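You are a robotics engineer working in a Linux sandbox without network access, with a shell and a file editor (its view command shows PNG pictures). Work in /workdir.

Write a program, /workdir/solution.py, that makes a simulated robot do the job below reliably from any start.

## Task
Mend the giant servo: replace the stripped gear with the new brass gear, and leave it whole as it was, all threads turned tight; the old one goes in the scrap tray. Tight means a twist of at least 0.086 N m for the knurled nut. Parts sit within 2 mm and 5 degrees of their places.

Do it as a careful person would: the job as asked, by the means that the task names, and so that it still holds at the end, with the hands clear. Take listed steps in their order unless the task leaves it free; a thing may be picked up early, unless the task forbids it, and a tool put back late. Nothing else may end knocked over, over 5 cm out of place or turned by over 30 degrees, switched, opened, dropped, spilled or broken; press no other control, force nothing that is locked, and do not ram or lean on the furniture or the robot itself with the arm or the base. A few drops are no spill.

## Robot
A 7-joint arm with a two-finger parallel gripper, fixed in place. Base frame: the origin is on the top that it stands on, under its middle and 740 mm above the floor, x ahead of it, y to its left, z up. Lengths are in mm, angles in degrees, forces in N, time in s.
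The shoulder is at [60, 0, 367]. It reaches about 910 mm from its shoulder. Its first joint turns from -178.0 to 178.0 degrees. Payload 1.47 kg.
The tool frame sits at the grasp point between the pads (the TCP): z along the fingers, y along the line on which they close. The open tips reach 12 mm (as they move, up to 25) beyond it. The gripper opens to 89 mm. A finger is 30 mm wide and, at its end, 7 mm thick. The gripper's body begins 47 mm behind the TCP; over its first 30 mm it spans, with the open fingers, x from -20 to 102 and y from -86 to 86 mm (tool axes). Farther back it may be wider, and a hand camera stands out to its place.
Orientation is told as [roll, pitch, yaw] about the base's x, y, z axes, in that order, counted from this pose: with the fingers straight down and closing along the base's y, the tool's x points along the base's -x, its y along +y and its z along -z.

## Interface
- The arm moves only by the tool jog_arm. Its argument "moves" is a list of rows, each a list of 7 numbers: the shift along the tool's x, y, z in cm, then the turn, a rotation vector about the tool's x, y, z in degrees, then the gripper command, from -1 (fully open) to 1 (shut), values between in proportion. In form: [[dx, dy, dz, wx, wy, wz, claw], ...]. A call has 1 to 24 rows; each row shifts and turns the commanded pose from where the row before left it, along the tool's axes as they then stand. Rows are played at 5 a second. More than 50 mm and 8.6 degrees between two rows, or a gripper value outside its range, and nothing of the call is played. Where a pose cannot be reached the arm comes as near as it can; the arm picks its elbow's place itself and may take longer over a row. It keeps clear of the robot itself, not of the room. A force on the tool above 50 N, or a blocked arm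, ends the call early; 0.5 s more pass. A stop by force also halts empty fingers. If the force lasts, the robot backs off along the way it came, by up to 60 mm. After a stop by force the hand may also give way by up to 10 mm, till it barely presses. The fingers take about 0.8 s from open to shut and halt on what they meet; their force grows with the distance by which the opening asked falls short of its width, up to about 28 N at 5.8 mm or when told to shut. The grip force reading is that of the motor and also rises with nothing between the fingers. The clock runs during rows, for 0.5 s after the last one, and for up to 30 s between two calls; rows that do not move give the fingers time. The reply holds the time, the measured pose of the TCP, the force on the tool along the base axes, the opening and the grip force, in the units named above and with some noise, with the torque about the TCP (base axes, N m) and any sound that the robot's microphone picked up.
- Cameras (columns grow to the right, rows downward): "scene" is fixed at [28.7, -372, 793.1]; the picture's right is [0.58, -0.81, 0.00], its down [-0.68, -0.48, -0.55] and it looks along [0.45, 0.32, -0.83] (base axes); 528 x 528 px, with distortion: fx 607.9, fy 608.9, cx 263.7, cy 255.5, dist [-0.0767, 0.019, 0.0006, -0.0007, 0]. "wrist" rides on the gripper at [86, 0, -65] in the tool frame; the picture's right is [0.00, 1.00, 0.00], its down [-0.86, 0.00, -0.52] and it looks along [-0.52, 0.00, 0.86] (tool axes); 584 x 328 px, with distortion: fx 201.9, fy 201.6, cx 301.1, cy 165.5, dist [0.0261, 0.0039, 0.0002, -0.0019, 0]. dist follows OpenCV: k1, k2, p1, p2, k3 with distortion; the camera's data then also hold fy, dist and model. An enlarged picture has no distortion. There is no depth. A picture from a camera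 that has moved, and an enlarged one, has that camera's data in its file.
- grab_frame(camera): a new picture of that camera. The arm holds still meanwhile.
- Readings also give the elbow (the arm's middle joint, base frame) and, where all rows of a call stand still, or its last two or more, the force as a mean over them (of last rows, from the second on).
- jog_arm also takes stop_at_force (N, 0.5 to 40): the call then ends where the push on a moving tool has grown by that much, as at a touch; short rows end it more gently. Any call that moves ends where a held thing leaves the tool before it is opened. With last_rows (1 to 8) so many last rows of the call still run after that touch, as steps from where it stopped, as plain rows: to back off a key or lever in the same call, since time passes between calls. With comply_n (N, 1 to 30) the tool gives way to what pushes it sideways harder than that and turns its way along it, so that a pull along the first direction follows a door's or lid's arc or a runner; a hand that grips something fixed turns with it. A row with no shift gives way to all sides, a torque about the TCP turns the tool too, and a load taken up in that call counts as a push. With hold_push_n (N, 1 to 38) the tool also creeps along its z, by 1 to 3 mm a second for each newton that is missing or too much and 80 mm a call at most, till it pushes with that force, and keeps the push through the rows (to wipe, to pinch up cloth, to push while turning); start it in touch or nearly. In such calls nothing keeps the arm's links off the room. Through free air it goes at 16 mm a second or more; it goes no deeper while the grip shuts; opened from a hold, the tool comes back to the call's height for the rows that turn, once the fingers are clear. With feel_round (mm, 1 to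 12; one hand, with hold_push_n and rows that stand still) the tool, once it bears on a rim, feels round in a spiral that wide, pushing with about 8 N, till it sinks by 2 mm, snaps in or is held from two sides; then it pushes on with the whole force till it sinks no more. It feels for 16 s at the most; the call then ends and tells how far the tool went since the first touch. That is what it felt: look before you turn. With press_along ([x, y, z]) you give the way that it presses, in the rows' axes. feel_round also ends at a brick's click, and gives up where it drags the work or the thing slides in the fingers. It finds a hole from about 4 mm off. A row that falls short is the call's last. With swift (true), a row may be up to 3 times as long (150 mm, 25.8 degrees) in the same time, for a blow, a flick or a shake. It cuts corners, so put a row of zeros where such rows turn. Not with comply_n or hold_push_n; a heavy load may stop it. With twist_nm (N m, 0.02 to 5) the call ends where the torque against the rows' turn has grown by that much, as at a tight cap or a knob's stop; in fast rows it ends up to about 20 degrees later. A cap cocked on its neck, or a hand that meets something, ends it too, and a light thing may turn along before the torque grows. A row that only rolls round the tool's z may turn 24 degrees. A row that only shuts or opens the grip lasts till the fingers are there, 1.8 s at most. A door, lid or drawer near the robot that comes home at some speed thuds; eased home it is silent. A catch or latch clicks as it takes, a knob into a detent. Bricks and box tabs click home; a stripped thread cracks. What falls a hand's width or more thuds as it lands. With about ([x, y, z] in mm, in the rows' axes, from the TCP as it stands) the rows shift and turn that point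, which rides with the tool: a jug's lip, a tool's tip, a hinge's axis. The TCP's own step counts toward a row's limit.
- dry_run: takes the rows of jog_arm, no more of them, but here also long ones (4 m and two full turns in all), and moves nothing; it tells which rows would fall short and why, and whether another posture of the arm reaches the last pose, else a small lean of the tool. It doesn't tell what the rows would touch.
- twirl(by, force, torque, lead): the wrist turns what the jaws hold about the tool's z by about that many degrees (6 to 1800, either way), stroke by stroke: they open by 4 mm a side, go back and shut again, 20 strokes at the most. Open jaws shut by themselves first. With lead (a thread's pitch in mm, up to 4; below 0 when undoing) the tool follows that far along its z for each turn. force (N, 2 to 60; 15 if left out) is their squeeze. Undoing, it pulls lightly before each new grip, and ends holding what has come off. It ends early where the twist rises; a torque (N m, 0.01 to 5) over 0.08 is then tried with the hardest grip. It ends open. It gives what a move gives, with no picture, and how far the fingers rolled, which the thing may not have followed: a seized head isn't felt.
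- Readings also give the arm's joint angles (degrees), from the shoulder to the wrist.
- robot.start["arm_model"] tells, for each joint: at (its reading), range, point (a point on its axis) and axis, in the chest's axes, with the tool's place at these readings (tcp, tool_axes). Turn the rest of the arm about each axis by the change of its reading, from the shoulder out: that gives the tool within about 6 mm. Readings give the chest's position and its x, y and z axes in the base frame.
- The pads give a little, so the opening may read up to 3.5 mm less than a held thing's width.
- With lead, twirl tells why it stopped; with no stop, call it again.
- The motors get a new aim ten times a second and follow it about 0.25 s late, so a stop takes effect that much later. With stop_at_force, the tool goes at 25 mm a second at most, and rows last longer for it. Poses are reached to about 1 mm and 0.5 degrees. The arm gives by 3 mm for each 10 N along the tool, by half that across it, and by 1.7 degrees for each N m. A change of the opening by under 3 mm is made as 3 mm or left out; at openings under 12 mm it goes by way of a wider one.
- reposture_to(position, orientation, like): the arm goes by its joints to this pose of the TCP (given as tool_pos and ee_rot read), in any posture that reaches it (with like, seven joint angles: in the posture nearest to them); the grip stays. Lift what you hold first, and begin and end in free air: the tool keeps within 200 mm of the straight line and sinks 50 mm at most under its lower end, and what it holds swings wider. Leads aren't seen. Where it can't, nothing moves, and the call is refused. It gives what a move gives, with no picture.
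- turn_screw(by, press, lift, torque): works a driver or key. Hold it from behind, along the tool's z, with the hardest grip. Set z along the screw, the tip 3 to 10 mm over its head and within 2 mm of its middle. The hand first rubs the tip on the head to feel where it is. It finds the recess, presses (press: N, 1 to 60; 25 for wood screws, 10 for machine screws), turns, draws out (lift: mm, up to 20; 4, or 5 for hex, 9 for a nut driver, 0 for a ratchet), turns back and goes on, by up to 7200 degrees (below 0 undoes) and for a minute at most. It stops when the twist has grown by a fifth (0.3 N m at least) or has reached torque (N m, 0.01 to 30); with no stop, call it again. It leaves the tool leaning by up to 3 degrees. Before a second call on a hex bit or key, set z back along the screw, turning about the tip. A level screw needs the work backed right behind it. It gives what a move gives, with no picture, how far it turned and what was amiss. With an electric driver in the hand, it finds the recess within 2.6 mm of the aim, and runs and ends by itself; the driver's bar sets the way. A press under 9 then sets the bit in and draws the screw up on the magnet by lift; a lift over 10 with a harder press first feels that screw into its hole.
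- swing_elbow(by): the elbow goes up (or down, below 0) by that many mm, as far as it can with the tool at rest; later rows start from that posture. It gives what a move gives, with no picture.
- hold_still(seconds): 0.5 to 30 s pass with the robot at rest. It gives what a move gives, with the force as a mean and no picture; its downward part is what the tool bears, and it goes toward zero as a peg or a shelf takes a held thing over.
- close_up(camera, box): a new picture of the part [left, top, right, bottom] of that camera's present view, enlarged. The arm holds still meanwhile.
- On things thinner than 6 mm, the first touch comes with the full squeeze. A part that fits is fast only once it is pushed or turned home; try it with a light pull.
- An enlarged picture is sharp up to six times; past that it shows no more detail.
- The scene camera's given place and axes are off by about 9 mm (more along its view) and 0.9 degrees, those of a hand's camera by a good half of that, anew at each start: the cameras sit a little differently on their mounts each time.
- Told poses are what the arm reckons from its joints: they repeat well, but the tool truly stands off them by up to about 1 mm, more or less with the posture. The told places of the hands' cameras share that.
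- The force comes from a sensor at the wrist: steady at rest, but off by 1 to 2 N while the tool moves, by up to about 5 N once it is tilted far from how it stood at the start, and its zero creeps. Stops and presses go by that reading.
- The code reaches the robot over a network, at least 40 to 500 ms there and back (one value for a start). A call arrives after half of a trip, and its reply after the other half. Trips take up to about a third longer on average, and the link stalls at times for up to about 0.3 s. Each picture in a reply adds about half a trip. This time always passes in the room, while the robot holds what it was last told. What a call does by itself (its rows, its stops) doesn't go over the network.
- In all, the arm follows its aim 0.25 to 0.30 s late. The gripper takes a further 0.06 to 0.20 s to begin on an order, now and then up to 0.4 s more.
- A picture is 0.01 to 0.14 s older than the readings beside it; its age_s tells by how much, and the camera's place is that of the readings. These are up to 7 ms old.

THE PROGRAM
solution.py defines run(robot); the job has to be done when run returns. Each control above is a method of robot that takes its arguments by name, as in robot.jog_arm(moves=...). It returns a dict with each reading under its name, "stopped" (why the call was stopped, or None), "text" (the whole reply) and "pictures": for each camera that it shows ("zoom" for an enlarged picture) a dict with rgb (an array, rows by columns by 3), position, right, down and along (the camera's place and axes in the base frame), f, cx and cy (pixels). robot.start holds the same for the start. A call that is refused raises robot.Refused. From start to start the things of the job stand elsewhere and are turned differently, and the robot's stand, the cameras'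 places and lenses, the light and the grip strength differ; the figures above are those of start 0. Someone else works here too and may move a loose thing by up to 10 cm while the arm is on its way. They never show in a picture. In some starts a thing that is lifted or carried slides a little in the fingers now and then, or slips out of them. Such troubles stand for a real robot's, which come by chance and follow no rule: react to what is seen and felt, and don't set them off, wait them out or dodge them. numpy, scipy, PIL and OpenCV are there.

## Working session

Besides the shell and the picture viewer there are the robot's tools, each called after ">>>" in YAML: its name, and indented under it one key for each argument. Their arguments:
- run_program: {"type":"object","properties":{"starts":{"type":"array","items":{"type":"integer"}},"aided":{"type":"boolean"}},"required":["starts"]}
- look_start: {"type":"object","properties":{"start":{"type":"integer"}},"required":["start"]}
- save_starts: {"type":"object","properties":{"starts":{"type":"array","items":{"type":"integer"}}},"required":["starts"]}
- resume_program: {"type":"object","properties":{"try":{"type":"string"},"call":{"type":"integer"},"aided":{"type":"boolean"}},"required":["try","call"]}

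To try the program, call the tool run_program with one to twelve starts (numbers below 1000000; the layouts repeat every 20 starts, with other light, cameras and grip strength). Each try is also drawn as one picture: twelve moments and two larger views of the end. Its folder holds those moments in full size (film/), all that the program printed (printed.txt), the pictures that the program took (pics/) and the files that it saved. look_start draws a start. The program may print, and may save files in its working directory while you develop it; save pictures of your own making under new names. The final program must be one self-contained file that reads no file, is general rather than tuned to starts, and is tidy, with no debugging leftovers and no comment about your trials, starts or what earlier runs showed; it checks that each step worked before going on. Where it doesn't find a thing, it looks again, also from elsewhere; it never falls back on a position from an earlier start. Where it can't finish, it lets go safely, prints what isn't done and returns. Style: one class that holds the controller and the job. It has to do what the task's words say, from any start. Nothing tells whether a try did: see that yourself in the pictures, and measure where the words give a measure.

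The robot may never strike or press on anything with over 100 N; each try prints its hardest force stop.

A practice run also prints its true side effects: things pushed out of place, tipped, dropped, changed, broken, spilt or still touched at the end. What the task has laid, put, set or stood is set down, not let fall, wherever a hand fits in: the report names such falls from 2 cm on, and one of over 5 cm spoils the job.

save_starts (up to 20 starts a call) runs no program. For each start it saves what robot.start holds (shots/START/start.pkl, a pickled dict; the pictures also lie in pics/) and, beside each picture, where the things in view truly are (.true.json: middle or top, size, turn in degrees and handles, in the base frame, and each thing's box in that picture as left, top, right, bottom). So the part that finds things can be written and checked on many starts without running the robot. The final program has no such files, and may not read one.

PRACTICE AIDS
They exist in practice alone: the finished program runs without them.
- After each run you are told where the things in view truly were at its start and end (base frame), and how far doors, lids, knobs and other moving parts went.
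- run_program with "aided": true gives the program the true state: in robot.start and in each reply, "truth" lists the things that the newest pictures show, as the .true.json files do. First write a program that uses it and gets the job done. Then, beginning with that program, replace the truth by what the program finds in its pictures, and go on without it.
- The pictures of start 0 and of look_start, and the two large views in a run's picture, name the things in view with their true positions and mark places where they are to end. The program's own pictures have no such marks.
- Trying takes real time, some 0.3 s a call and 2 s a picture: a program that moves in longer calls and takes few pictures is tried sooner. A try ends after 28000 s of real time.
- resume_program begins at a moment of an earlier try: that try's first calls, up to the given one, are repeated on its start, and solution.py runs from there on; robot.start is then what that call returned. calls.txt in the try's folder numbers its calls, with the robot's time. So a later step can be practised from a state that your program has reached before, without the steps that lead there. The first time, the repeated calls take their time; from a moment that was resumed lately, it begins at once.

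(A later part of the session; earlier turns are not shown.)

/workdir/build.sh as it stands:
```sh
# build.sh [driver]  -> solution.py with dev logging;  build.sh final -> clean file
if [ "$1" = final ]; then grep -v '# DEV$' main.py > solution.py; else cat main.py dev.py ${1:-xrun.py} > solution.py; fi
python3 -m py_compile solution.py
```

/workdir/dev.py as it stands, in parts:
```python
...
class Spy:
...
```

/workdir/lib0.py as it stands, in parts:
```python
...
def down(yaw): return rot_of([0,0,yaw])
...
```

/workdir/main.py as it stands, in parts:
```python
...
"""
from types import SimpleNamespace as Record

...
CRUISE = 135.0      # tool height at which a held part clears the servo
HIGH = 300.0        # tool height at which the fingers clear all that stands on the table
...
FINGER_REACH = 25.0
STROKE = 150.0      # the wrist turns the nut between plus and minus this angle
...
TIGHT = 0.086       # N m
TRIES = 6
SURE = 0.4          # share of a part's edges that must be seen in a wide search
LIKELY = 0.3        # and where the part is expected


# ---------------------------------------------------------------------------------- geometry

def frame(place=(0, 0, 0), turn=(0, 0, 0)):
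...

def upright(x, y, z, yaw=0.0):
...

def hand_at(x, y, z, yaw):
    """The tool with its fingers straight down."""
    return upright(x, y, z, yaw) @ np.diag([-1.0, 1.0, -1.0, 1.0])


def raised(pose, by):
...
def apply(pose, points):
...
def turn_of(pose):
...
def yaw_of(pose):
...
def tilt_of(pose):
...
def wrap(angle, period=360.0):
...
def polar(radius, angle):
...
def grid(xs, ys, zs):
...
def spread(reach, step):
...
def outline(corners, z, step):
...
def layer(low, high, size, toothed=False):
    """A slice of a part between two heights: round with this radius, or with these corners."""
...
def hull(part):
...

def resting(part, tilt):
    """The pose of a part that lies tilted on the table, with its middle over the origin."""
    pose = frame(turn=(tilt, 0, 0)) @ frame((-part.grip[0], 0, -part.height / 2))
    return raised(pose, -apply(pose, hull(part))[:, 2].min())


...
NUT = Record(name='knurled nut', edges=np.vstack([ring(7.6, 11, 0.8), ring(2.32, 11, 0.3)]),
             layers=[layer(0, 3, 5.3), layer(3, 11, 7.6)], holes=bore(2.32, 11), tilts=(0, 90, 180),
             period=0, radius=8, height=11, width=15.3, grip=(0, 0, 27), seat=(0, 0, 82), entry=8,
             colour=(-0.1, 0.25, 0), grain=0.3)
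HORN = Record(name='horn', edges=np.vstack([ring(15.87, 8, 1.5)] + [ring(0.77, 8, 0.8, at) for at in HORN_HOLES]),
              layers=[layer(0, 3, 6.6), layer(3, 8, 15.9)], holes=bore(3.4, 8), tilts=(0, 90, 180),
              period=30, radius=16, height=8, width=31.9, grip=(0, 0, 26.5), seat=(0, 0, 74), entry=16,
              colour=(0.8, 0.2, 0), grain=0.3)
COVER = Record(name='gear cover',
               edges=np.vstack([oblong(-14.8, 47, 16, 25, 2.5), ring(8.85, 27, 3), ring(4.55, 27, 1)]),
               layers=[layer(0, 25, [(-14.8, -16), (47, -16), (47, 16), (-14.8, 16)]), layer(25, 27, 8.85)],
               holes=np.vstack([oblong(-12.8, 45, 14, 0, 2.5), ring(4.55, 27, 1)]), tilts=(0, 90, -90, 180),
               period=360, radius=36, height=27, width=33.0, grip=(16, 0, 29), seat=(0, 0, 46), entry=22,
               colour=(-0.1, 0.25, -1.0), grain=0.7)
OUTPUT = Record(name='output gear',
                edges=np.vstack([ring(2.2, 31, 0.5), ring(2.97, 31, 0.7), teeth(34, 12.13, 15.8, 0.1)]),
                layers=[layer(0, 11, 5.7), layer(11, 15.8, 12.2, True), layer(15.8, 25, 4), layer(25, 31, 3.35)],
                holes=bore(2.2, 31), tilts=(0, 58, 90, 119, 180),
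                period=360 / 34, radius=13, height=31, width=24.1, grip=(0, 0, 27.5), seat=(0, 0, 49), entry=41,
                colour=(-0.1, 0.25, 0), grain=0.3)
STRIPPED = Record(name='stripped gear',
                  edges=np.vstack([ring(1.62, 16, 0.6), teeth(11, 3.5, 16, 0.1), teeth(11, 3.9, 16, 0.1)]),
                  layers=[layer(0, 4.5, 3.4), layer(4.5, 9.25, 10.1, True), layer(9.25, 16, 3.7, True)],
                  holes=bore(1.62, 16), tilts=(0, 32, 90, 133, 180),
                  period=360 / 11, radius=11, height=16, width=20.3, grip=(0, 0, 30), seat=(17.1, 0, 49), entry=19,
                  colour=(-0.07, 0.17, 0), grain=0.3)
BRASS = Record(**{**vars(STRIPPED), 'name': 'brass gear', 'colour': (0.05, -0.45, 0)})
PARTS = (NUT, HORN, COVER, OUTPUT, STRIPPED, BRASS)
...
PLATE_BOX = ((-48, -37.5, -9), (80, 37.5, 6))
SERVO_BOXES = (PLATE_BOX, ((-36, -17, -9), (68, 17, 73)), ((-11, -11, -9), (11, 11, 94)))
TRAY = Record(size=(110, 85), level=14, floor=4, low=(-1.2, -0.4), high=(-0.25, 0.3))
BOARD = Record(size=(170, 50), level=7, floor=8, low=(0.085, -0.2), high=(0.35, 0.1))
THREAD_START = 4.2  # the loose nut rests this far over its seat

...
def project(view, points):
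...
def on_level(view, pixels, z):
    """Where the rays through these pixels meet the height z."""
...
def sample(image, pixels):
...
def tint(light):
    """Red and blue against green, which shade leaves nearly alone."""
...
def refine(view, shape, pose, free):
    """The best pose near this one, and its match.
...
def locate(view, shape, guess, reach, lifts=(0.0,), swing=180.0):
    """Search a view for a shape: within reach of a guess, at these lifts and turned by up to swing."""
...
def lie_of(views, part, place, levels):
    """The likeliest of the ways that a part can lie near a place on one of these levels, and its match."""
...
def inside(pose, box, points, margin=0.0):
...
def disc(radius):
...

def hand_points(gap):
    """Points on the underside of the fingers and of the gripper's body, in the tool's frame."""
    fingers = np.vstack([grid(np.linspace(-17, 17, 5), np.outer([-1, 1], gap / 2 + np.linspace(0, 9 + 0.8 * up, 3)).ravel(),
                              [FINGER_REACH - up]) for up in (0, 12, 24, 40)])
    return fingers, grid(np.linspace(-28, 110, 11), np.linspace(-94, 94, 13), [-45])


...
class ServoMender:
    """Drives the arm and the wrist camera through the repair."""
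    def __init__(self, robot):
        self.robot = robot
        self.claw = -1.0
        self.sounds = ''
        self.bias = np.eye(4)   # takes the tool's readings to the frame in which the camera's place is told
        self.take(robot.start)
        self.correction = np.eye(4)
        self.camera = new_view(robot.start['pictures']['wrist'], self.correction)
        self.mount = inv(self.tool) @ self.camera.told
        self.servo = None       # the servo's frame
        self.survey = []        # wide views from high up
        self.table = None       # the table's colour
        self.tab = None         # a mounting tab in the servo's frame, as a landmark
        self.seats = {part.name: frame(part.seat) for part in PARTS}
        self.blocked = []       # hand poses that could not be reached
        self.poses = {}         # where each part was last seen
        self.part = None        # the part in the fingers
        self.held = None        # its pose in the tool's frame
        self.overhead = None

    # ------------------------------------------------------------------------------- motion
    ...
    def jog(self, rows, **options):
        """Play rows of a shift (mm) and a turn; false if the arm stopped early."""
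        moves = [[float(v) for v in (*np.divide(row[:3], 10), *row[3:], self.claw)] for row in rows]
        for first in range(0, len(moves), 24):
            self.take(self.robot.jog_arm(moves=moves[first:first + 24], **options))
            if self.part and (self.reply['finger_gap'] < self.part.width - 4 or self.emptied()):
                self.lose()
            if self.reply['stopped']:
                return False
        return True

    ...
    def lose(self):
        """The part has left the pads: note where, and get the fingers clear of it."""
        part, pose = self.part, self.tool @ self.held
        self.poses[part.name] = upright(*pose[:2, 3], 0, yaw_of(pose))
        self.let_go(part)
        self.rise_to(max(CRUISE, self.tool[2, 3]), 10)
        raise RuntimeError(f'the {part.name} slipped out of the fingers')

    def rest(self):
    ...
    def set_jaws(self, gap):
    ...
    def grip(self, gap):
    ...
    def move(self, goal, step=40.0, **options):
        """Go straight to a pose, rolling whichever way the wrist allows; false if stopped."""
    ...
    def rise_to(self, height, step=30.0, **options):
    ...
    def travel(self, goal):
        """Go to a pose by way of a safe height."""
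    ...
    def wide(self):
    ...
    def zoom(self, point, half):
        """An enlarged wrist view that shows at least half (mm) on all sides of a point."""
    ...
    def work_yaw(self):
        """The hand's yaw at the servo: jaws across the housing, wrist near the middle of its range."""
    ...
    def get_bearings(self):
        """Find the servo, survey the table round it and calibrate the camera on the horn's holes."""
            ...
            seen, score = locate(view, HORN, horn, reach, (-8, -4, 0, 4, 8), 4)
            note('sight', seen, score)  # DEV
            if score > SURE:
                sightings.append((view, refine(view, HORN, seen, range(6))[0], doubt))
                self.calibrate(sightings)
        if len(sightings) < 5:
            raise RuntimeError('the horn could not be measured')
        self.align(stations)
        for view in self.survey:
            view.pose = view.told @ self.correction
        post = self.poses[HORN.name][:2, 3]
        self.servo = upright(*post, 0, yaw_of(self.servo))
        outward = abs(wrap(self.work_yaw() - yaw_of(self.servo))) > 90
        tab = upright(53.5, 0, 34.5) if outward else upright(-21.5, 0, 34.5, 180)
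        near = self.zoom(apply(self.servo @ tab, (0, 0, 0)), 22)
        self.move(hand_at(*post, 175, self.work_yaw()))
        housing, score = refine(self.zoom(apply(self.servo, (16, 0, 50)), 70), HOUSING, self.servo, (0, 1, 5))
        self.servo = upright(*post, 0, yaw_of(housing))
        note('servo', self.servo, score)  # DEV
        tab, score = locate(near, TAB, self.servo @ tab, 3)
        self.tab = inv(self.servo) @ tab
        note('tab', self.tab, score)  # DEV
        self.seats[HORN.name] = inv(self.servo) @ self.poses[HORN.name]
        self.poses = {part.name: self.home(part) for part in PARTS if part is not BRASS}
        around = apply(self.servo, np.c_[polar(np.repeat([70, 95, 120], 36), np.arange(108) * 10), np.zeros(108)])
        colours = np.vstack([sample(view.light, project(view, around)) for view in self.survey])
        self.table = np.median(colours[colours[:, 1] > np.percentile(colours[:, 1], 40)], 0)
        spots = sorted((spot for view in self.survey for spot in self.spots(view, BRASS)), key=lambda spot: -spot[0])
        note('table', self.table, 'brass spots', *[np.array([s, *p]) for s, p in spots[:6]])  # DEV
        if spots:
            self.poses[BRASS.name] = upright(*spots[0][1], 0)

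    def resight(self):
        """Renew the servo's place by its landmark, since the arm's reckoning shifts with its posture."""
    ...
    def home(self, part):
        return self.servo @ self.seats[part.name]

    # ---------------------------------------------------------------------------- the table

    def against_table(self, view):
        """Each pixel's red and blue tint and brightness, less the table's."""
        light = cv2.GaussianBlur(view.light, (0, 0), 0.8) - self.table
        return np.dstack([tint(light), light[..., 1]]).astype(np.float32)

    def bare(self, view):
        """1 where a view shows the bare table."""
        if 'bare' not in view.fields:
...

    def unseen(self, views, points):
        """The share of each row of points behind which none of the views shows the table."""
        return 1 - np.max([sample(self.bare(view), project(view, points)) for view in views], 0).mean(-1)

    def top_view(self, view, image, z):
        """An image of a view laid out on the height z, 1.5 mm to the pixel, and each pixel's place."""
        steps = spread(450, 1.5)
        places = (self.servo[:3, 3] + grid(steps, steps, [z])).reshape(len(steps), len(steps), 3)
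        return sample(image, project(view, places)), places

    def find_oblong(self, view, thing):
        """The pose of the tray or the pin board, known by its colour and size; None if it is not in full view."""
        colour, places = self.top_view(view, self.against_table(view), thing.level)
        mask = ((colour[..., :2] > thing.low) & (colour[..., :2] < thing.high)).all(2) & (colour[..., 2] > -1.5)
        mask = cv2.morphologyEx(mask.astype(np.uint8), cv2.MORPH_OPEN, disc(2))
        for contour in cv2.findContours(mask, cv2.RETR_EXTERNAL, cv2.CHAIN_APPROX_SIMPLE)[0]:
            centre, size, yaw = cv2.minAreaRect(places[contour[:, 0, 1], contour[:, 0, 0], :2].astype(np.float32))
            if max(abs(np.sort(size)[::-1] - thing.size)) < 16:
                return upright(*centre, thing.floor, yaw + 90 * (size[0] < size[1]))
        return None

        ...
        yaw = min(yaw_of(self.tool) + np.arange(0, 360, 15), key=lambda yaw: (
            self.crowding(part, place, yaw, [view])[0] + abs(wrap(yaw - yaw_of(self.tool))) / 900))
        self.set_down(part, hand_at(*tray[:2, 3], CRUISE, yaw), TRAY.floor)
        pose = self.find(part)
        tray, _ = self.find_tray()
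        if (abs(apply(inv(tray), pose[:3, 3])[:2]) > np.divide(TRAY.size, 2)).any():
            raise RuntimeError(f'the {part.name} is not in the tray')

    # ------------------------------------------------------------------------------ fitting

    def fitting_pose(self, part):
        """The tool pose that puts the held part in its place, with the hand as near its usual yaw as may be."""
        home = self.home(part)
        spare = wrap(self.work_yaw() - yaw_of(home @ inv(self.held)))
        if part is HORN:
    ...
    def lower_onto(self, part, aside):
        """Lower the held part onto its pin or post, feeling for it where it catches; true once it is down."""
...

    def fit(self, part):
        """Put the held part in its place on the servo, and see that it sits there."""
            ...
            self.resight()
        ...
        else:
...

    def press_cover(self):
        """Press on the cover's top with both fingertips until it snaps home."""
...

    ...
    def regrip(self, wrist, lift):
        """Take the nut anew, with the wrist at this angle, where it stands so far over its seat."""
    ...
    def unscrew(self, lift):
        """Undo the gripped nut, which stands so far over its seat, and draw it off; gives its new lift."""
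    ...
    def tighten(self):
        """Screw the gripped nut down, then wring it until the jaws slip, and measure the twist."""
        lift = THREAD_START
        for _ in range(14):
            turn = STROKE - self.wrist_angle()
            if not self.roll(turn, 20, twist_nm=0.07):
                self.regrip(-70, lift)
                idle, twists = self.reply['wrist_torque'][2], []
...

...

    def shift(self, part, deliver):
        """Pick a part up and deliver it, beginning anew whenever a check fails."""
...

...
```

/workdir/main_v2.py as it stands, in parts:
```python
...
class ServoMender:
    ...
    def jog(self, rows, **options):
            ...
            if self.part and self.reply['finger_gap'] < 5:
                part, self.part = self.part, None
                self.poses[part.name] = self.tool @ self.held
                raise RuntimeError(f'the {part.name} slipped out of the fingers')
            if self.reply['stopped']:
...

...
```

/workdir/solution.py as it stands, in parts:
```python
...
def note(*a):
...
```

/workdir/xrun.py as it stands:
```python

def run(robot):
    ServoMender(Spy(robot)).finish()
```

View /workdir/my/all20.png

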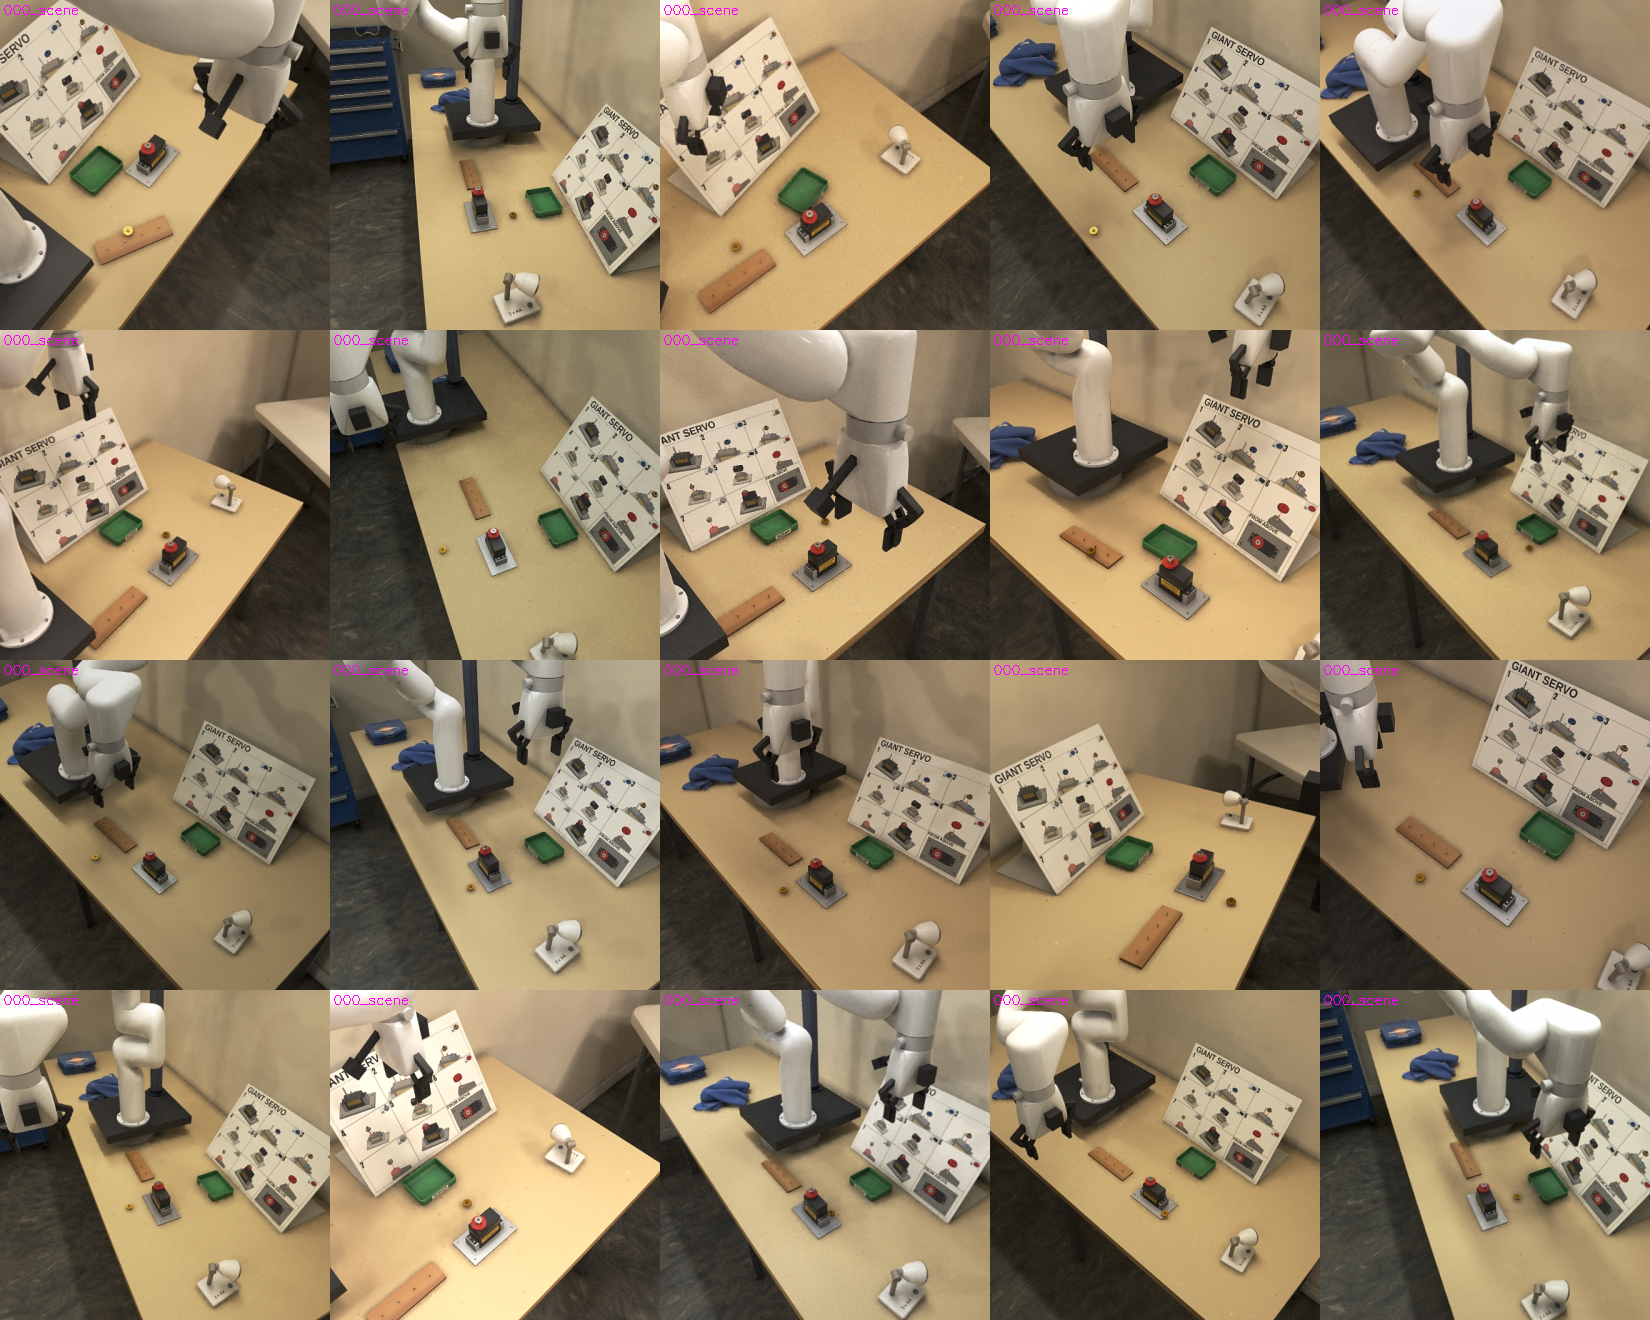

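```bash
cd /workdir; cp main.py main_v5.py; cat > edit1.py <<'EOF'
s=open('main.py').read()
def rep(a,b):
    global s
    assert s.count(a)==1,(s.count(a),a)
    s=s.replace(a,b)
def between(a,b,new):
    global s
    assert s.count(a)==1,(s.count(a),a)
    i=s.index(a); j=s.index(b,i)
    s=s[:i]+new+s[j:]

rep("TRIES = 6\n","TRIES = 10\nLEANS = (-28, 68)   # how far the hand can lean, camera down or up, with its fingers at the table\n")
rep('''def hand_at(x, y, z, yaw):
    """The tool with its fingers straight down."""
    return upright(x, y, z, yaw) @ np.diag([-1.0, 1.0, -1.0, 1.0])
''','''def hand_at(x, y, z, yaw, lean=0.0):
    """The tool with its fingers straight down, or leaning about the line on which they close."""
    return upright(x, y, z, yaw) @ frame(turn=(0, 180 + lean, 0))
''')
rep('''def resting(part, tilt):''','''def waist(part):
    """The middle of a part's widest layer."""
    widest = max(part.layers, key=lambda one: one.corners.max())
    return np.array([part.grip[0], 0, (widest.low + widest.high) / 2])


def resting(part, tilt):''')
between("TRAY = Record(","THREAD_START",'''# What parts may lie on. level: the height of its outline. low, high: the bounds of its tint.
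TRAY = Record(name='scrap tray', size=(110, 85), level=14, floor=4, low=(-1.2, -0.4), high=(-0.25, 0.3),
              boxes=[((x, -42, 0), (x + 6, 42, 25)) for x in (-55, 49)]
              + [((-55, y, 0), (55, y + 6, 25)) for y in (-42, 36)])
BOARD = Record(name='pin board', size=(170, 50), level=7, floor=8, low=(0.085, -0.2), high=(0.35, 0.1),
               boxes=[((-85, -25, 0), (85, 25, 8))] + [((x - 4, -4, 0), (x + 4, 4, 17)) for x in (-60, -20, 20, 60)])
''')
between("def hand_points(gap):","# ------------",'''def tinted(colour, thing):
    """Where a colour, taken against the table's, is that of the tray or the pin board."""
    return ((colour[..., :2] > thing.low) & (colour[..., :2] < thing.high)).all(-1) & (colour[..., 2] > -1.5)


def hand_points(gap):
    """Points on the fingers, under the gripper's body and along the wrist's slim side, in the tool's frame."""
    fingers = [grid(np.linspace(-17, 17, 7), np.outer([-1, 1], gap / 2 + np.linspace(-3, 9 + 0.8 * up, 4)).ravel(),
                    [FINGER_REACH - up]) for up in (0, 12, 24, 40)]
    wrist = [grid([-28 if up < 100 else -55], spread(60, 20), [-up]) for up in range(60, 380, 18)]
    return np.vstack(fingers), grid(np.linspace(-28, 110, 11), np.linspace(-94, 94, 13), [-45]), np.vstack(wrist)


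''')
rep("        self.blocked = []       # hand poses that could not be reached\n","        self.stands = {}        # where the tray and the pin board were last seen\n        self.blocked = []       # places and yaws of grips that failed\n")
rep("        self.overhead = None\n","        self.overhead = None    # the view in which a part was last found\n")
rep("self.reply['finger_gap'] < self.part.width - 4 or","self.reply['finger_gap'] < 3 or")
rep('''        part, pose = self.part, self.tool @ self.held
        self.poses[part.name] = upright(*pose[:2, 3], 0, yaw_of(pose))
''','''        part = self.part
        self.remember(part, self.tool @ self.held)
''')
rep('''        spots = sorted((spot for view in self.survey for spot in self.spots(view, BRASS)), key=lambda spot: -spot[0])
''','''        for view in self.survey:
            self.note_stands(view)
        spots = sorted((spot for view in self.survey for spot in self.spots(view, BRASS)), key=lambda spot: -spot[0])
''')
rep('''        return self.servo @ self.seats[part.name]
''','''        return self.servo @ self.seats[part.name]

    def remember(self, part, pose):
        """Note where a loose part is, whichever way up."""
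        self.poses[part.name] = upright(*apply(pose, waist(part))[:2], 0, yaw_of(pose)) @ frame((-part.grip[0], 0, 0))

    def neighbours(self, part):
        """The other loose parts, each with the pose of its middle."""
        return [(other, self.poses[other.name] @ frame((other.grip[0], 0, 0))) for other in PARTS
                if other is not part and other.name in self.poses and self.poses[other.name][2, 3] < 20]
''')
between("    def unseen(self, views, points):","    def top_view(",'''    def unseen(self, views, points, floor=False):
        """The share of each row of points behind which no view shows the table, or else the dark floor."""
        masks = [np.maximum(self.bare(view), floor & (view.light[..., 1] < self.table[1] - 1)) for view in views]
        return 1 - np.max([sample(mask, project(view, points)) for mask, view in zip(masks, views)], 0).mean(-1)

''')
between("    def find_oblong(self","    # ------------------------------------------------------------------------------ fitting",'''    def note_stands(self, view):
        """Know the tray and the pin board by colour and size where a view shows them whole; gives those it shows."""
        shown = {}
        for thing in (TRAY, BOARD):
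            colour, places = self.top_view(view, self.against_table(view), thing.level)
            mask = cv2.morphologyEx(tinted(colour, thing).astype(np.uint8), cv2.MORPH_OPEN, disc(2))
            for contour in cv2.findContours(mask, cv2.RETR_EXTERNAL, cv2.CHAIN_APPROX_SIMPLE)[0]:
                centre, size, yaw = cv2.minAreaRect(places[contour[:, 0, 1], contour[:, 0, 0], :2].astype(np.float32))
                if max(abs(np.sort(size)[::-1] - thing.size)) < 16:
                    shown[thing.name] = (thing, upright(*centre, 0, yaw + 90 * (size[0] < size[1])))
        note('stands', *[value for name, (_, pose) in shown.items() for value in (name, pose)])  # DEV
        self.stands.update(shown)
        return shown

    def level_at(self, x, y):
        """The height of what a part at this place lies on."""
        for thing, pose in self.stands.values():
            if (abs(apply(inv(pose), (x, y, 0))[:2]) < np.divide(thing.size, 2)).all():
                return thing.floor
        return PLATE_BOX[1][2] * inside(self.servo, PLATE_BOX, (x, y, 0))

    def spots(self, view, part):
        """Patches of a part's colour and size in a wide view, as (likeness, place)."""
        colour, places = self.top_view(view, self.against_table(view), 0.7 * part.height)
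        like = np.minimum(colour @ np.float32(part.colour) / norm(part.colour) ** 2, 1.2) * ~tinted(colour, TRAY)
        like = cv2.morphologyEx(like.astype(np.float32), cv2.MORPH_TOPHAT, disc(part.width * 0.75))
        like = cv2.GaussianBlur(cv2.morphologyEx(like, cv2.MORPH_OPEN, disc(part.width / 7)), (0, 0), part.width / 8)
        peaks = (like == cv2.dilate(like, disc(12))) & (like > 0.2)
        around = np.c_[polar(part.radius + 25, np.arange(0, 360, 15)), np.zeros(24)]
        found = []
        for place, likeness in zip(places[peaks], like[peaks]):
            taken = any(norm(place[:2] - pose[:2, 3]) < 14 for _, pose in self.neighbours(part))
            if taken or inside(self.servo, SERVO_BOXES[1], place):
                continue
            if self.unseen(self.survey + [view], place + [0, 0, 100] + around) < 0.7:
                found.append((likeness * (1.4 - self.unseen([view], place + around)), place[:2]))
        return found

    def crowding(self, part, hand, shifts, gap, views):
        """How ill the open hand fits at each of these shifts of its pose; 0 where all is known to be free."""
        fingers, body, wrist = (apply(hand, points) + shifts[:, None] for points in hand_points(gap))
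        leaning = tilt_of(hand) < 150
        points = np.concatenate([fingers, body, wrist] if leaning else [fingers, body], 1)
        boxes = [(self.servo, box) for box in SERVO_BOXES]
        boxes += [(pose, box) for thing, pose in self.stands.values() for box in thing.boxes]
        for other, pose in self.neighbours(part):
            half = np.array([other.radius, other.width / 2, 0])
            boxes.append((pose, (-half, half + [0, 0, other.height + self.level_at(*pose[:2, 3])])))
        hits = sum(inside(pose, box, points, 1.0).sum(1) for pose, box in boxes)
        cost = np.sqrt(hits) + 2 * self.unseen(views, fingers) + 3 * self.unseen(self.survey + views, body)
        return cost + 3 * self.unseen(self.survey, wrist, floor=True) if leaning else cost

    def look_over(self, x, y, ahead=0.0, used=()):
        """Bring the hand over a place, or ahead of it so that the camera is, at a yaw with room and not yet used."""
        yaws = yaw_of(self.tool) + np.array([0, 45, -45, 90, -90, 135, -135, 180])
        hands = [hand_at(x, y, CRUISE, yaw) @ frame((-ahead, 0, 0)) for yaw in yaws]
        costs = [self.unseen(self.survey, apply(hand, hand_points(0)[1]), floor=True) + 0.02 * k
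                 + 0.4 * sum(max(0, 1 - abs(wrap(yaw_of(hand) - yaw)) / 100) for yaw in used)
                 for k, hand in enumerate(hands)]
        self.travel(hands[np.argmin(costs)])

    # ------------------------------------------------------------------------ finding parts

    def guesses(self, part):
        """Where a part was last seen; then what wide views from several places suggest, new things first."""
        home = self.home(part)
        last = self.poses.pop(part.name, None)
        if last is not None:
            if not self.on_servo(part, last) and norm((last - home)[:2, 3]) < 30:
                yield home
            yield last
        last = (home if last is None else last)[:2, 3]
        old = [place for view in self.survey for _, place in self.spots(view, part)]
        tried = []

        def promise(spot):
            likeness, place = spot
            return likeness / (1 + (norm(place - last) / 180) ** 2) / (1 + any(norm(place - at) < 8 for at in old))

        for place, turn in ((last, 0), (last, 180), *((home[:2, 3], turn) for turn in (90, -90, 180, 0))):
            self.rise_to(HIGH)
            self.move(hand_at(*place, HIGH, self.work_yaw() + turn) @ frame((-40, 0, 0)))
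            view = self.wide()
            self.note_stands(view)
            spots = sorted(self.spots(view, part), key=promise, reverse=True)
            note('spots', *[np.array([promise((s, p)), *p]) for s, p in spots[:6]])  # DEV
            for spot in [spot for _, spot in spots if all(norm(spot - other) > 10 for other in tried)][:3]:
                tried.append(spot)
                yield upright(*spot, 0) @ frame((-part.grip[0], 0, 0))

    def on_servo(self, part, pose):
        return norm(pose[:2, 3] - self.home(part)[:2, 3]) < 5 and pose[2, 3] > part.seat[2] - 3

    def see_on_servo(self, part):
        """The pose of a part on its pin or post, seen from up to three sides; None if it is not there."""
        home, hand = self.home(part), self.tool
        for turn in (0, 50, -50):
            if turn:
                self.move(hand @ upright(0, 0, 0, turn))
            view = self.zoom(apply(home, (*part.grip[:2], 0.7 * part.height)), part.radius + 7)
            pose, score = locate(view, part, home, 0.6, np.arange(-1, 6, 0.4), 3 if part is COVER else 180)
            note('on servo', part.name, pose, score, 'rel', inv(home) @ pose)  # DEV
            if score > LIKELY:
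                break
        if turn:
            self.move(hand)
        return pose if score > LIKELY else None

    def examine(self, part, guess):
        """How a loose part lies near a guess, and the match; seen from three sides unless it is plainly upright."""
        middle, levels = apply(guess, waist(part)), (0, TRAY.floor, BOARD.floor)
        self.look_over(*middle[:2])
        self.overhead = self.zoom(middle, part.radius + 14)
        views, yaws = [self.overhead], [yaw_of(self.tool)]
        standing, score = locate(self.overhead, part, guess, 36 if part is COVER else 13, (0, 7))
        pose, fit = lie_of(views, part, middle[:2], levels)
        note('examine', part.name, standing, score, 'lie', pose, fit)  # DEV
        if score > SURE + 0.15 and tilt_of(pose) < 5:
            return standing, score
        if score < SURE and fit < FAINT:
            return pose, 0
        middle = apply(standing if score > SURE else pose, waist(part))
        while len(views) < 3:
            self.look_over(*middle[:2], used=yaws)
            views.append(self.zoom(middle, part.radius + 14))
            yaws.append(yaw_of(self.tool))
        pose, fit = lie_of(views, part, middle[:2], levels)
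        note('examine3', part.name, pose, apply(pose, waist(part)), fit, np.array(yaws))  # DEV
        if tilt_of(pose) > 5:
            return pose, fit
        standing, score, self.overhead = max(((*locate(view, part, pose, 3), view) for view in views),
                                             key=lambda entry: entry[1])
        return standing, score * (score > SURE)

    def find(self, part):
        """The pose of a part, with the hand left over it."""
        self.set_jaws(part.width + 12)
        best, match_so_far = None, FAINT
        for guess in self.guesses(part):
            if self.on_servo(part, guess):
                x, y, z = apply(guess, (part.grip[0], 0, part.height + 35))
                self.travel(hand_at(x, y, max(CRUISE - 12, z), self.work_yaw()))
                self.resight()
                pose = self.see_on_servo(part)
                if pose is not None:
                    self.poses[part.name] = self.home(part)
                    return pose
                continue
            pose, score = self.examine(part, guess)
            middle = apply(pose, waist(part))
            if (sum(norm(middle - at) < 6 for at, _ in self.blocked) > 4
                    or any(norm(middle[:2] - other[:2, 3]) < 6 for _, other in self.neighbours(part))):
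                continue
            if score > match_so_far:
                best, match_so_far = pose, score
            if score > LIKELY:
                break
        else:
            if best is None:
                raise RuntimeError(f'the {part.name} was not found')
            self.look_over(*apply(best, waist(part))[:2])
        self.remember(part, best)
        return best

    # ------------------------------------------------------------------------ moving parts

    def plan_grasp(self, part, pose, view):
        """The hand's pose and opening with the most room round a loose part.

        A part that has fallen over is taken across its axis, so that leaning the hand can stand it up.
        """
        solid, middle, axis = apply(pose, hull(part)), apply(pose, waist(part)), pose[:3, 2]
        cv2.fillConvexPoly(self.bare(view), cv2.convexHull(project(view, middle + 1.2 * (solid - middle)).astype(np.int32)), 1)
        heading = np.degrees(np.arctan2(pose[1, 0], pose[0, 0]))
        if tilt_of(pose) < 5:
            usual, period = heading + self.work_yaw() - yaw_of(self.home(part)), part.period or 1
            lean, centred, depth = 0, 0, part.grip[2] - waist(part)[2]
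        else:
            usual, period = heading + 90, 1
            lean, centred, depth = (LEANS[0], 11, 19.5) if part is HORN and axis[2] < -0.9 else (0, -8, 19.5)
        offsets, options = np.array([-8, -4, 0, 4, 8, 11]), []
        for yaw in usual + np.arange(0, 360, 180 if part is COVER else 6):
            hand = hand_at(*middle, yaw, lean) @ frame((0, 0, -depth))
            gap = 2 * abs(apply(inv(hand), solid)[:, 1]).max() + 12
            shifts = -np.outer(offsets, hand[:3, 0])
            tips = (apply(hand, [(-15, 0, FINGER_REACH), (15, 0, FINGER_REACH)]) + shifts[:, None])[..., 2].min(1)
            shifts[:, 2] += np.maximum(0, solid[:, 2].min() + 1.5 - tips)
            toward, askew, _ = axis @ hand_at(0, 0, 0, yaw)[:3, :3]
            costs = (self.crowding(part, hand, shifts, gap, [view]) + abs(offsets - centred) / 12
                     + 1.5 * np.sqrt(abs(askew)) + 0.7 * (toward < -0.1)
                     + abs(wrap(yaw - yaw_of(self.tool))) / 900 + abs(wrap(yaw - usual, period)) / 300
                     + sum(norm(at - middle) < 6 and abs(wrap(yaw - turn, 180)) < 25 for at, turn in self.blocked))
            options.append((costs.min(), frame(shifts[costs.argmin()]) @ hand, gap))
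        cost, hand, gap = min(options, key=lambda option: option[0])
        note('plan', pose, 'hand', hand, 'middle in hand', apply(inv(hand), middle), 'gap', gap, 'cost', cost)  # DEV
        return hand, gap

    def approach(self, part, pose):
        """Bring the open hand close over a loose part; gives the part's pose and the hand's pose for the grip."""
        view = self.wide()
        self.note_stands(view)
        standing = tilt_of(pose) < 5
        if standing:
            level, top = self.level_at(*pose[:2, 3]), project(self.overhead, apply(pose, (0, 0, part.height)))
            pose = upright(*on_level(self.overhead, top, level + part.height)[:2], level, yaw_of(pose))
        hand, gap = self.plan_grasp(part, pose, view)
        self.set_jaws(gap)
        self.travel(raised(hand, apply(pose, hull(part))[:, 2].max() + 38 - hand[2, 3]))
        if not standing:
            return pose, hand
        view = self.zoom(apply(pose, (part.grip[0], 0, 0.7 * part.height)), part.radius + 7)
        seen, score = locate(view, part, pose, 4, swing=6)
        note('near', seen, score)  # DEV
        if score < LIKELY:
            raise RuntimeError(f'the {part.name} is not where it was seen')
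        return seen, frame(apply(seen, part.grip) - apply(pose, part.grip)) @ hand

    def pick(self, part, pose):
        """Grip a part that has been found, and lift it."""
        note('=== pick', part.name)  # DEV
        fitted = self.on_servo(part, pose)
        if fitted:
            pose = upright(*self.home(part)[:2, 3], max(part.seat[2], pose[2, 3] - 1), yaw_of(pose))
            goal = hand_at(*apply(pose, part.grip), self.work_yaw())
            if part is OUTPUT or part is STRIPPED:
                self.seats[part.name] = upright(*part.seat, yaw_of(pose) - yaw_of(self.servo))
                self.seats[BRASS.name] = self.seats[STRIPPED.name]
        else:
            pose, goal = self.approach(part, pose)
        reached = self.move(raised(goal, 6), 5, stop_at_force=4) and self.move(goal, 3, stop_at_force=4)
        if reached:
            self.grip(0)
        gap = self.reply['finger_gap']
        if not reached or gap < 5 or (tilt_of(pose) < 5 and abs(gap - part.width) > 3):
            self.blocked.append((apply(pose, waist(part)), yaw_of(goal)))
            if reached:
                self.let_go(part)
            self.withdraw()
            raise RuntimeError(f'the {part.name} could not be gripped')
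        if fitted and part is NUT:
            pose = raised(self.home(NUT), self.unscrew(pose[2, 3] - part.seat[2]))
        self.part, self.held = part, inv(self.tool) @ pose
        self.held[1, 3] -= apply(self.held, waist(part))[1]
        self.rise_to(self.tool[2, 3] + (part.entry + 3 if fitted else 12), 6)
        self.withdraw()
        self.inspect(part)

    def withdraw(self):
        """Rise to the cruising height and stand the hand straight."""
        self.rise_to(max(CRUISE, self.tool[2, 3]))
        if tilt_of(self.tool) < 175:
            self.move(hand_at(*self.tool[:3, 3], yaw_of(self.tool)))

    def askew(self):
        """Whether the held part is far from upright in the straight hand."""
        return tilt_of(self.held) < 168

    def inspect(self, part):
        """Measure how an upright part sits in the fingers."""
        if self.askew():
            return
        view = self.zoom(apply(self.tool @ self.held, (*part.grip[:2], 0.7 * part.height)), part.radius + 8)
        tool = view.told @ inv(self.mount)
        pose, score = locate(view, part, tool @ self.held, 7, swing=4 if part is COVER else 180)
        slid, better = refine(view, part, pose, range(6))
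        note('in hand', part.name, 'was', self.held[:3, 3], 'now', (inv(tool) @ pose)[:3, 3], 'yaw', yaw_of(pose) - yaw_of(tool @ self.held), score, 'full', (inv(tool) @ slid)[:3, 3], turn_of(inv(tool) @ slid @ inv(inv(tool) @ pose)), better)  # DEV
        if better > score + 0.12:
            pose, score = slid, better
        if score > SURE:
            self.held = inv(tool) @ pose

    def set_down(self, part, hand, level, lean=0.0):
        """Lower the held part until it stands on this level, and let go."""
        self.travel(hand)
        self.inspect(part)
        if lean:
            self.move(hand @ frame(turn=(0, lean, 0)))
        lowest = apply(self.tool, np.vstack([apply(self.held, hull(part)), hand_points(0)[0]]))[:, 2].min()
        landing = self.tool[2, 3] + level - lowest
        if self.rise_to(landing + 6, 5, stop_at_force=4):
            self.rise_to(landing - 8, 1.6, stop_at_force=2.5)
        note('set down', self.tool @ self.held, 'lean', lean, 'landing', landing, self.reply['joint angles'])  # DEV
        self.remember(part, self.tool @ self.held)
        self.let_go(part)
        self.withdraw()

    def let_go(self, part):
        self.part = None
        self.grip(max(part.width, self.reply['finger_gap']) + 12)

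    def free_spot(self, part, lean, views):
        """The best hand pose for laying a part down, as far as these views show, and what speaks against it."""
        places = apply(self.servo, grid(spread(180, 12) + 16, spread(180, 12), [part.grip[2]]))
        reach = part.radius + 22 + abs(lean) / 5
        patch = np.c_[polar(np.repeat(np.linspace(0, 1, 5), 24), np.arange(120) * 15), np.zeros(120)]
        ground = places[:, None] * [1, 1, 0]
        faults = 20 * self.unseen(views, ground + reach * patch) + (abs(norm(places[:, :2], axis=1) - 470) > 175)
        for other, pose in self.neighbours(part):
            faults += norm(places[:, :2] - pose[:2, 3], axis=1) < reach + other.radius + 10
        liking = sum(norm(places[:, :2] - pose[:2, 3], axis=1) for pose in (self.servo, self.tool)) / 800
        liking += self.unseen(self.survey, ground + 70 * patch)
        outward = np.degrees(np.arctan2(self.servo[1, 3], self.servo[0, 3]))
        sideways = outward + np.array([-100, -80, -60, 60, 80, 100])
        options = []
        for yaw in sideways if lean > 30 else self.work_yaw() + np.array([0, 90, -90]):
            fault = faults + self.crowding(part, hand_at(0, 0, 0, yaw, lean), places, part.width + 12, views)
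            best = np.argmin(fault + liking)
            options.append((fault[best] + liking[best] + abs(wrap(yaw - self.work_yaw())) / 400, fault[best],
                            hand_at(*places[best, :2], CRUISE, yaw)))
        _, fault, hand = min(options, key=lambda option: option[0])
        note('spot', hand, fault)  # DEV
        return hand, fault

    def park(self, part):
        """Lay the held part on a free patch of the table, which is looked at first, as near upright as may be."""
        toward, _, along = self.held[:3, 2]
        lean = np.clip(wrap(np.degrees(np.arctan2(toward, -along)) - 20) + 20, *LEANS) * self.askew()
        hand, _ = self.free_spot(part, lean, self.survey)
        for _ in range(3):
            self.travel(hand @ frame((-40, 0, 0)))
            hand, fault = self.free_spot(part, lean, [self.wide()])
            if fault < 0.5 + abs(lean) / 100:
                break
        self.set_down(part, hand, 0, lean)

    def take_off(self, part):
        """Take a part off the servo and lay it aside."""
        self.pick(part, self.find(part))
        self.park(part)
        return True

    def find_tray(self):
        """The tray's pose, seen from right over it, and that view."""
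        for turn in (None, 0, 90, -90, 180):
            if turn is not None:
                self.rise_to(HIGH)
                self.move(hand_at(*self.servo[:2, 3], HIGH, self.work_yaw() + turn))
            self.note_stands(self.wide())
            yaws = []
            while TRAY.name in self.stands and len(yaws) < 2:
                self.look_over(*self.stands[TRAY.name][1][:2, 3], 40, yaws)
                view = self.wide()
                if TRAY.name in self.note_stands(view):
                    return self.stands[TRAY.name][1], view
                yaws.append(yaw_of(self.tool))
        raise RuntimeError('the scrap tray was not found')

    def scrap(self, part):
        """Set a part down in the tray; true once it is seen to lie there."""
        if self.part is None:
            pose = self.find(part)
            if not self.on_servo(part, pose):
                around = apply(pose, waist(part)) + np.c_[polar(part.radius + 5, np.arange(0, 360, 10)), np.zeros(36)]
                colour = sample(self.against_table(self.overhead), project(self.overhead, around))
                note('green', tinted(colour, TRAY).mean())  # DEV
                if tinted(colour, TRAY).mean() > 0.6:
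                    return True
            self.pick(part, pose)
        tray, view = self.find_tray()
        place = np.array([[*tray[:2, 3], TRAY.floor + part.grip[2]]])
        yaw = min(yaw_of(self.tool) + np.arange(0, 360, 15), key=lambda yaw: (
            self.crowding(part, hand_at(0, 0, 0, yaw), place, part.width + 12, [view])[0]
            + abs(wrap(yaw - yaw_of(self.tool))) / 900))
        self.set_down(part, hand_at(*tray[:2, 3], CRUISE, yaw), TRAY.floor)
        return False

''')
rep("LIKELY = 0.3        # and where the part is expected\n","LIKELY = 0.3        # where the part is expected, or is seen from several sides\nFAINT = 0.15        # and where nothing better turns up\n")
between("    def fit(self, part):","    def press_cover",'''    def mount_part(self, part):
        """Bring the held part down to its seat, aiming a little aside if it does not go; true once it is down."""
        for aside in polar(np.array([0, 0, 1.3, 1.3, 1.3]), np.arange(5) * 120):
            if self.askew():
                break
            self.travel(raised(self.fitting_pose(part), 108 - part.seat[2] - THREAD_START * (part is NUT)))
            self.resight()
            self.inspect(part)
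            if not self.askew() and self.lower_onto(part, aside):
                return True
            self.rise_to(self.tool[2, 3] + 20, 6)
        return False

    def fit(self, part):
        """Put a part in its place on the servo; true once it is seen to sit there."""
        self.pick(part, self.find(part))
        if not self.mount_part(part):
            self.park(part)
            return False
        self.part, self.poses[part.name] = None, self.home(part)
        if part is NUT:
            self.tighten()
        self.let_go(part)
        self.rise_to(max(CRUISE - 12, part.seat[2] + part.height + 35))
        pose = self.see_on_servo(part)
        if part is COVER and pose is not None and pose[2, 3] < part.seat[2] + 4.5:
            self.press_cover()
        elif pose is None or pose[2, 3] > part.seat[2] + 2.5:
            raise RuntimeError(f'the {part.name} is not seated')
        return True

''')
rep('''        lift = THREAD_START
        for _ in range(14):
''','''        lift = THREAD_START
        if norm(self.held[:2, 3]) > 1.5:
            self.regrip(-STROKE, lift)
        for _ in range(14):
''')
i=s.index("    def shift(self, part, deliver):")
s=s[:i]+'''    def persist(self, step, part):
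        """Repeat a step until its checks pass."""
        for _ in range(TRIES):
            self.sounds = ''
            try:
                if step(part):
                    return
            except RuntimeError as setback:
                note('SETBACK', setback)  # DEV
                print(f'Setback: {setback}.')
        raise RuntimeError(f'the {part.name} could not be brought to its place')

    def stand_clear(self):
        """Lay down whatever is held and raise the hand."""
        if self.part is not None:
            with suppress(RuntimeError):
                self.park(self.part)
        self.rise_to(max(CRUISE + 60, self.tool[2, 3]))

    def mend(self):
        """Do the job; if it cannot be done, say what is left."""
        steps = [(self.take_off, part, f'take off the {part.name}') for part in (NUT, HORN, COVER, OUTPUT)]
        steps += [(self.scrap, STRIPPED, 'put the stripped gear in the scrap tray')]
        steps += [(self.fit, part, f'fit the {part.name}') for part in (BRASS, OUTPUT, COVER, HORN, NUT)]
        steps += [(self.scrap, STRIPPED, 'see that the stripped gear is in the scrap tray')]
        try:
            self.get_bearings()
            while steps:
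                self.persist(*steps[0][:2])
                steps.pop(0)
            print('The servo is mended.')
        except (RuntimeError, self.robot.Refused) as failure:
            note('GAVE UP', failure)  # DEV
            print(f'Stopped: {failure}. Not done: {", ".join(text for _, _, text in steps)}.')
        self.stand_clear()


def run(robot):
    ServoMender(robot).mend()
'''
rep("from types import SimpleNamespace as Record","from contextlib import suppress\nfrom types import SimpleNamespace as Record")
open('main.py','w').write(s)
EOF
python3 edit1.py && printf '\ndef run(robot):\n    ServoMender(Spy(robot)).mend()\n' > xrun.py && bash build.sh && python3 -m pyflakes solution.py 2>/dev/null | head; grep -n 'find_oblong\|hand_points' main.py; cat e5.py | head -40
```

```text
386:def hand_points(gap):
718:        fingers, body, wrist = (apply(hand, points) + shifts[:, None] for points in hand_points(gap))
734:        costs = [self.unseen(self.survey, apply(hand, hand_points(0)[1]), floor=True) + 0.02 * k
955:        lowest = apply(self.tool, np.vstack([apply(self.held, hull(part)), hand_points(0)[0]]))[:, 2].min()

def bare_mender(robot):
    spy = Spy(robot)
    m = ServoMender.__new__(ServoMender); m.robot = spy; m.claw = 0.0; m.sounds = ''; m.bias = np.eye(4); m.part = None
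    m.rest(); m.claw = 1 - 2 * m.reply['finger_gap'] / 89
    return m

def run(robot):
    m = bare_mender(robot)
    m.servo = upright(48.1, -613.5, 0, -89.5)
    m.set_jaws(19)
    above = hand_at(*apply(m.servo, (16, 0, 72 + FINGER_REACH + 6)), m.work_yaw())
    m.move(raised(above, 22))
    m.move(above, 5, stop_at_force=4)
    m.rise_to(above[2, 3] - 12, 1.5, stop_at_force=3)
    for f in (12, 20, 28, 36):
        m.jog([np.zeros(6)] * 8, hold_push_n=f, comply_n=2)
        if 'snap' in m.sounds: break
    print(m.reply['text'])
    m.rise_to(125, 3)
```

```bash
cd /workdir; sed -i 's/last = self.poses.pop(part.name, None)/last = self.poses.get(part.name)/' main.py; cat > d2.py <<'EOF'

TRUE = {'horn': 'round servo horn'}
def truth_of(m, part):
    return m.robot.truth.get(TRUE.get(part.name, part.name), {}).get('k')

def spill(m, part, rng, lean):
    hand, _ = m.free_spot(part, 0, m.survey)
    x, y = hand[:2, 3]
    yaw = yaw_of(m.servo) - 90
    m.travel(hand_at(x, y, CRUISE, yaw))
    m.remember(part, m.tool @ m.held)
    m.part = None
    m.move(hand_at(x, y, 140, yaw, lean))
    m.grip(70)
    m.rest()
    m.move(hand_at(x, y, 140, yaw))

def run(robot):
    m = ServoMender(Spy(robot)); rng = np.random.default_rng(int(abs(m.tool[:3, 3]).sum() * 1000) + int(m.camera.light.sum()))
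    m.get_bearings()
    for part in (NUT, HORN, COVER, OUTPUT, STRIPPED, BRASS):
        spills, passes = 0, 0
        for k in range(9):
            try:
                pose = m.find(part)
                note('FOUND', part.name, apply(pose, (part.grip[0], 0, part.height / 2)), tilt_of(pose), 'truth', truth_of(m, part))
                if tilt_of(pose) < 5 and (passes or spills > 2):
                    break
                m.pick(part, pose)
                if m.askew():
                    passes += 1
                    m.park(part)
                else:
                    spills += 1
                    spill(m, part, rng, rng.uniform(60, 88))
            except RuntimeError as e:
                note('SETBACK', e)
                if 'not found' in str(e): break
        note('RESULT', part.name, 'spills', spills, 'passes', passes, 'truth', truth_of(m, part))
    m.stand_clear()
EOF
bash build.sh d2.py
```

```text
(no output)
```

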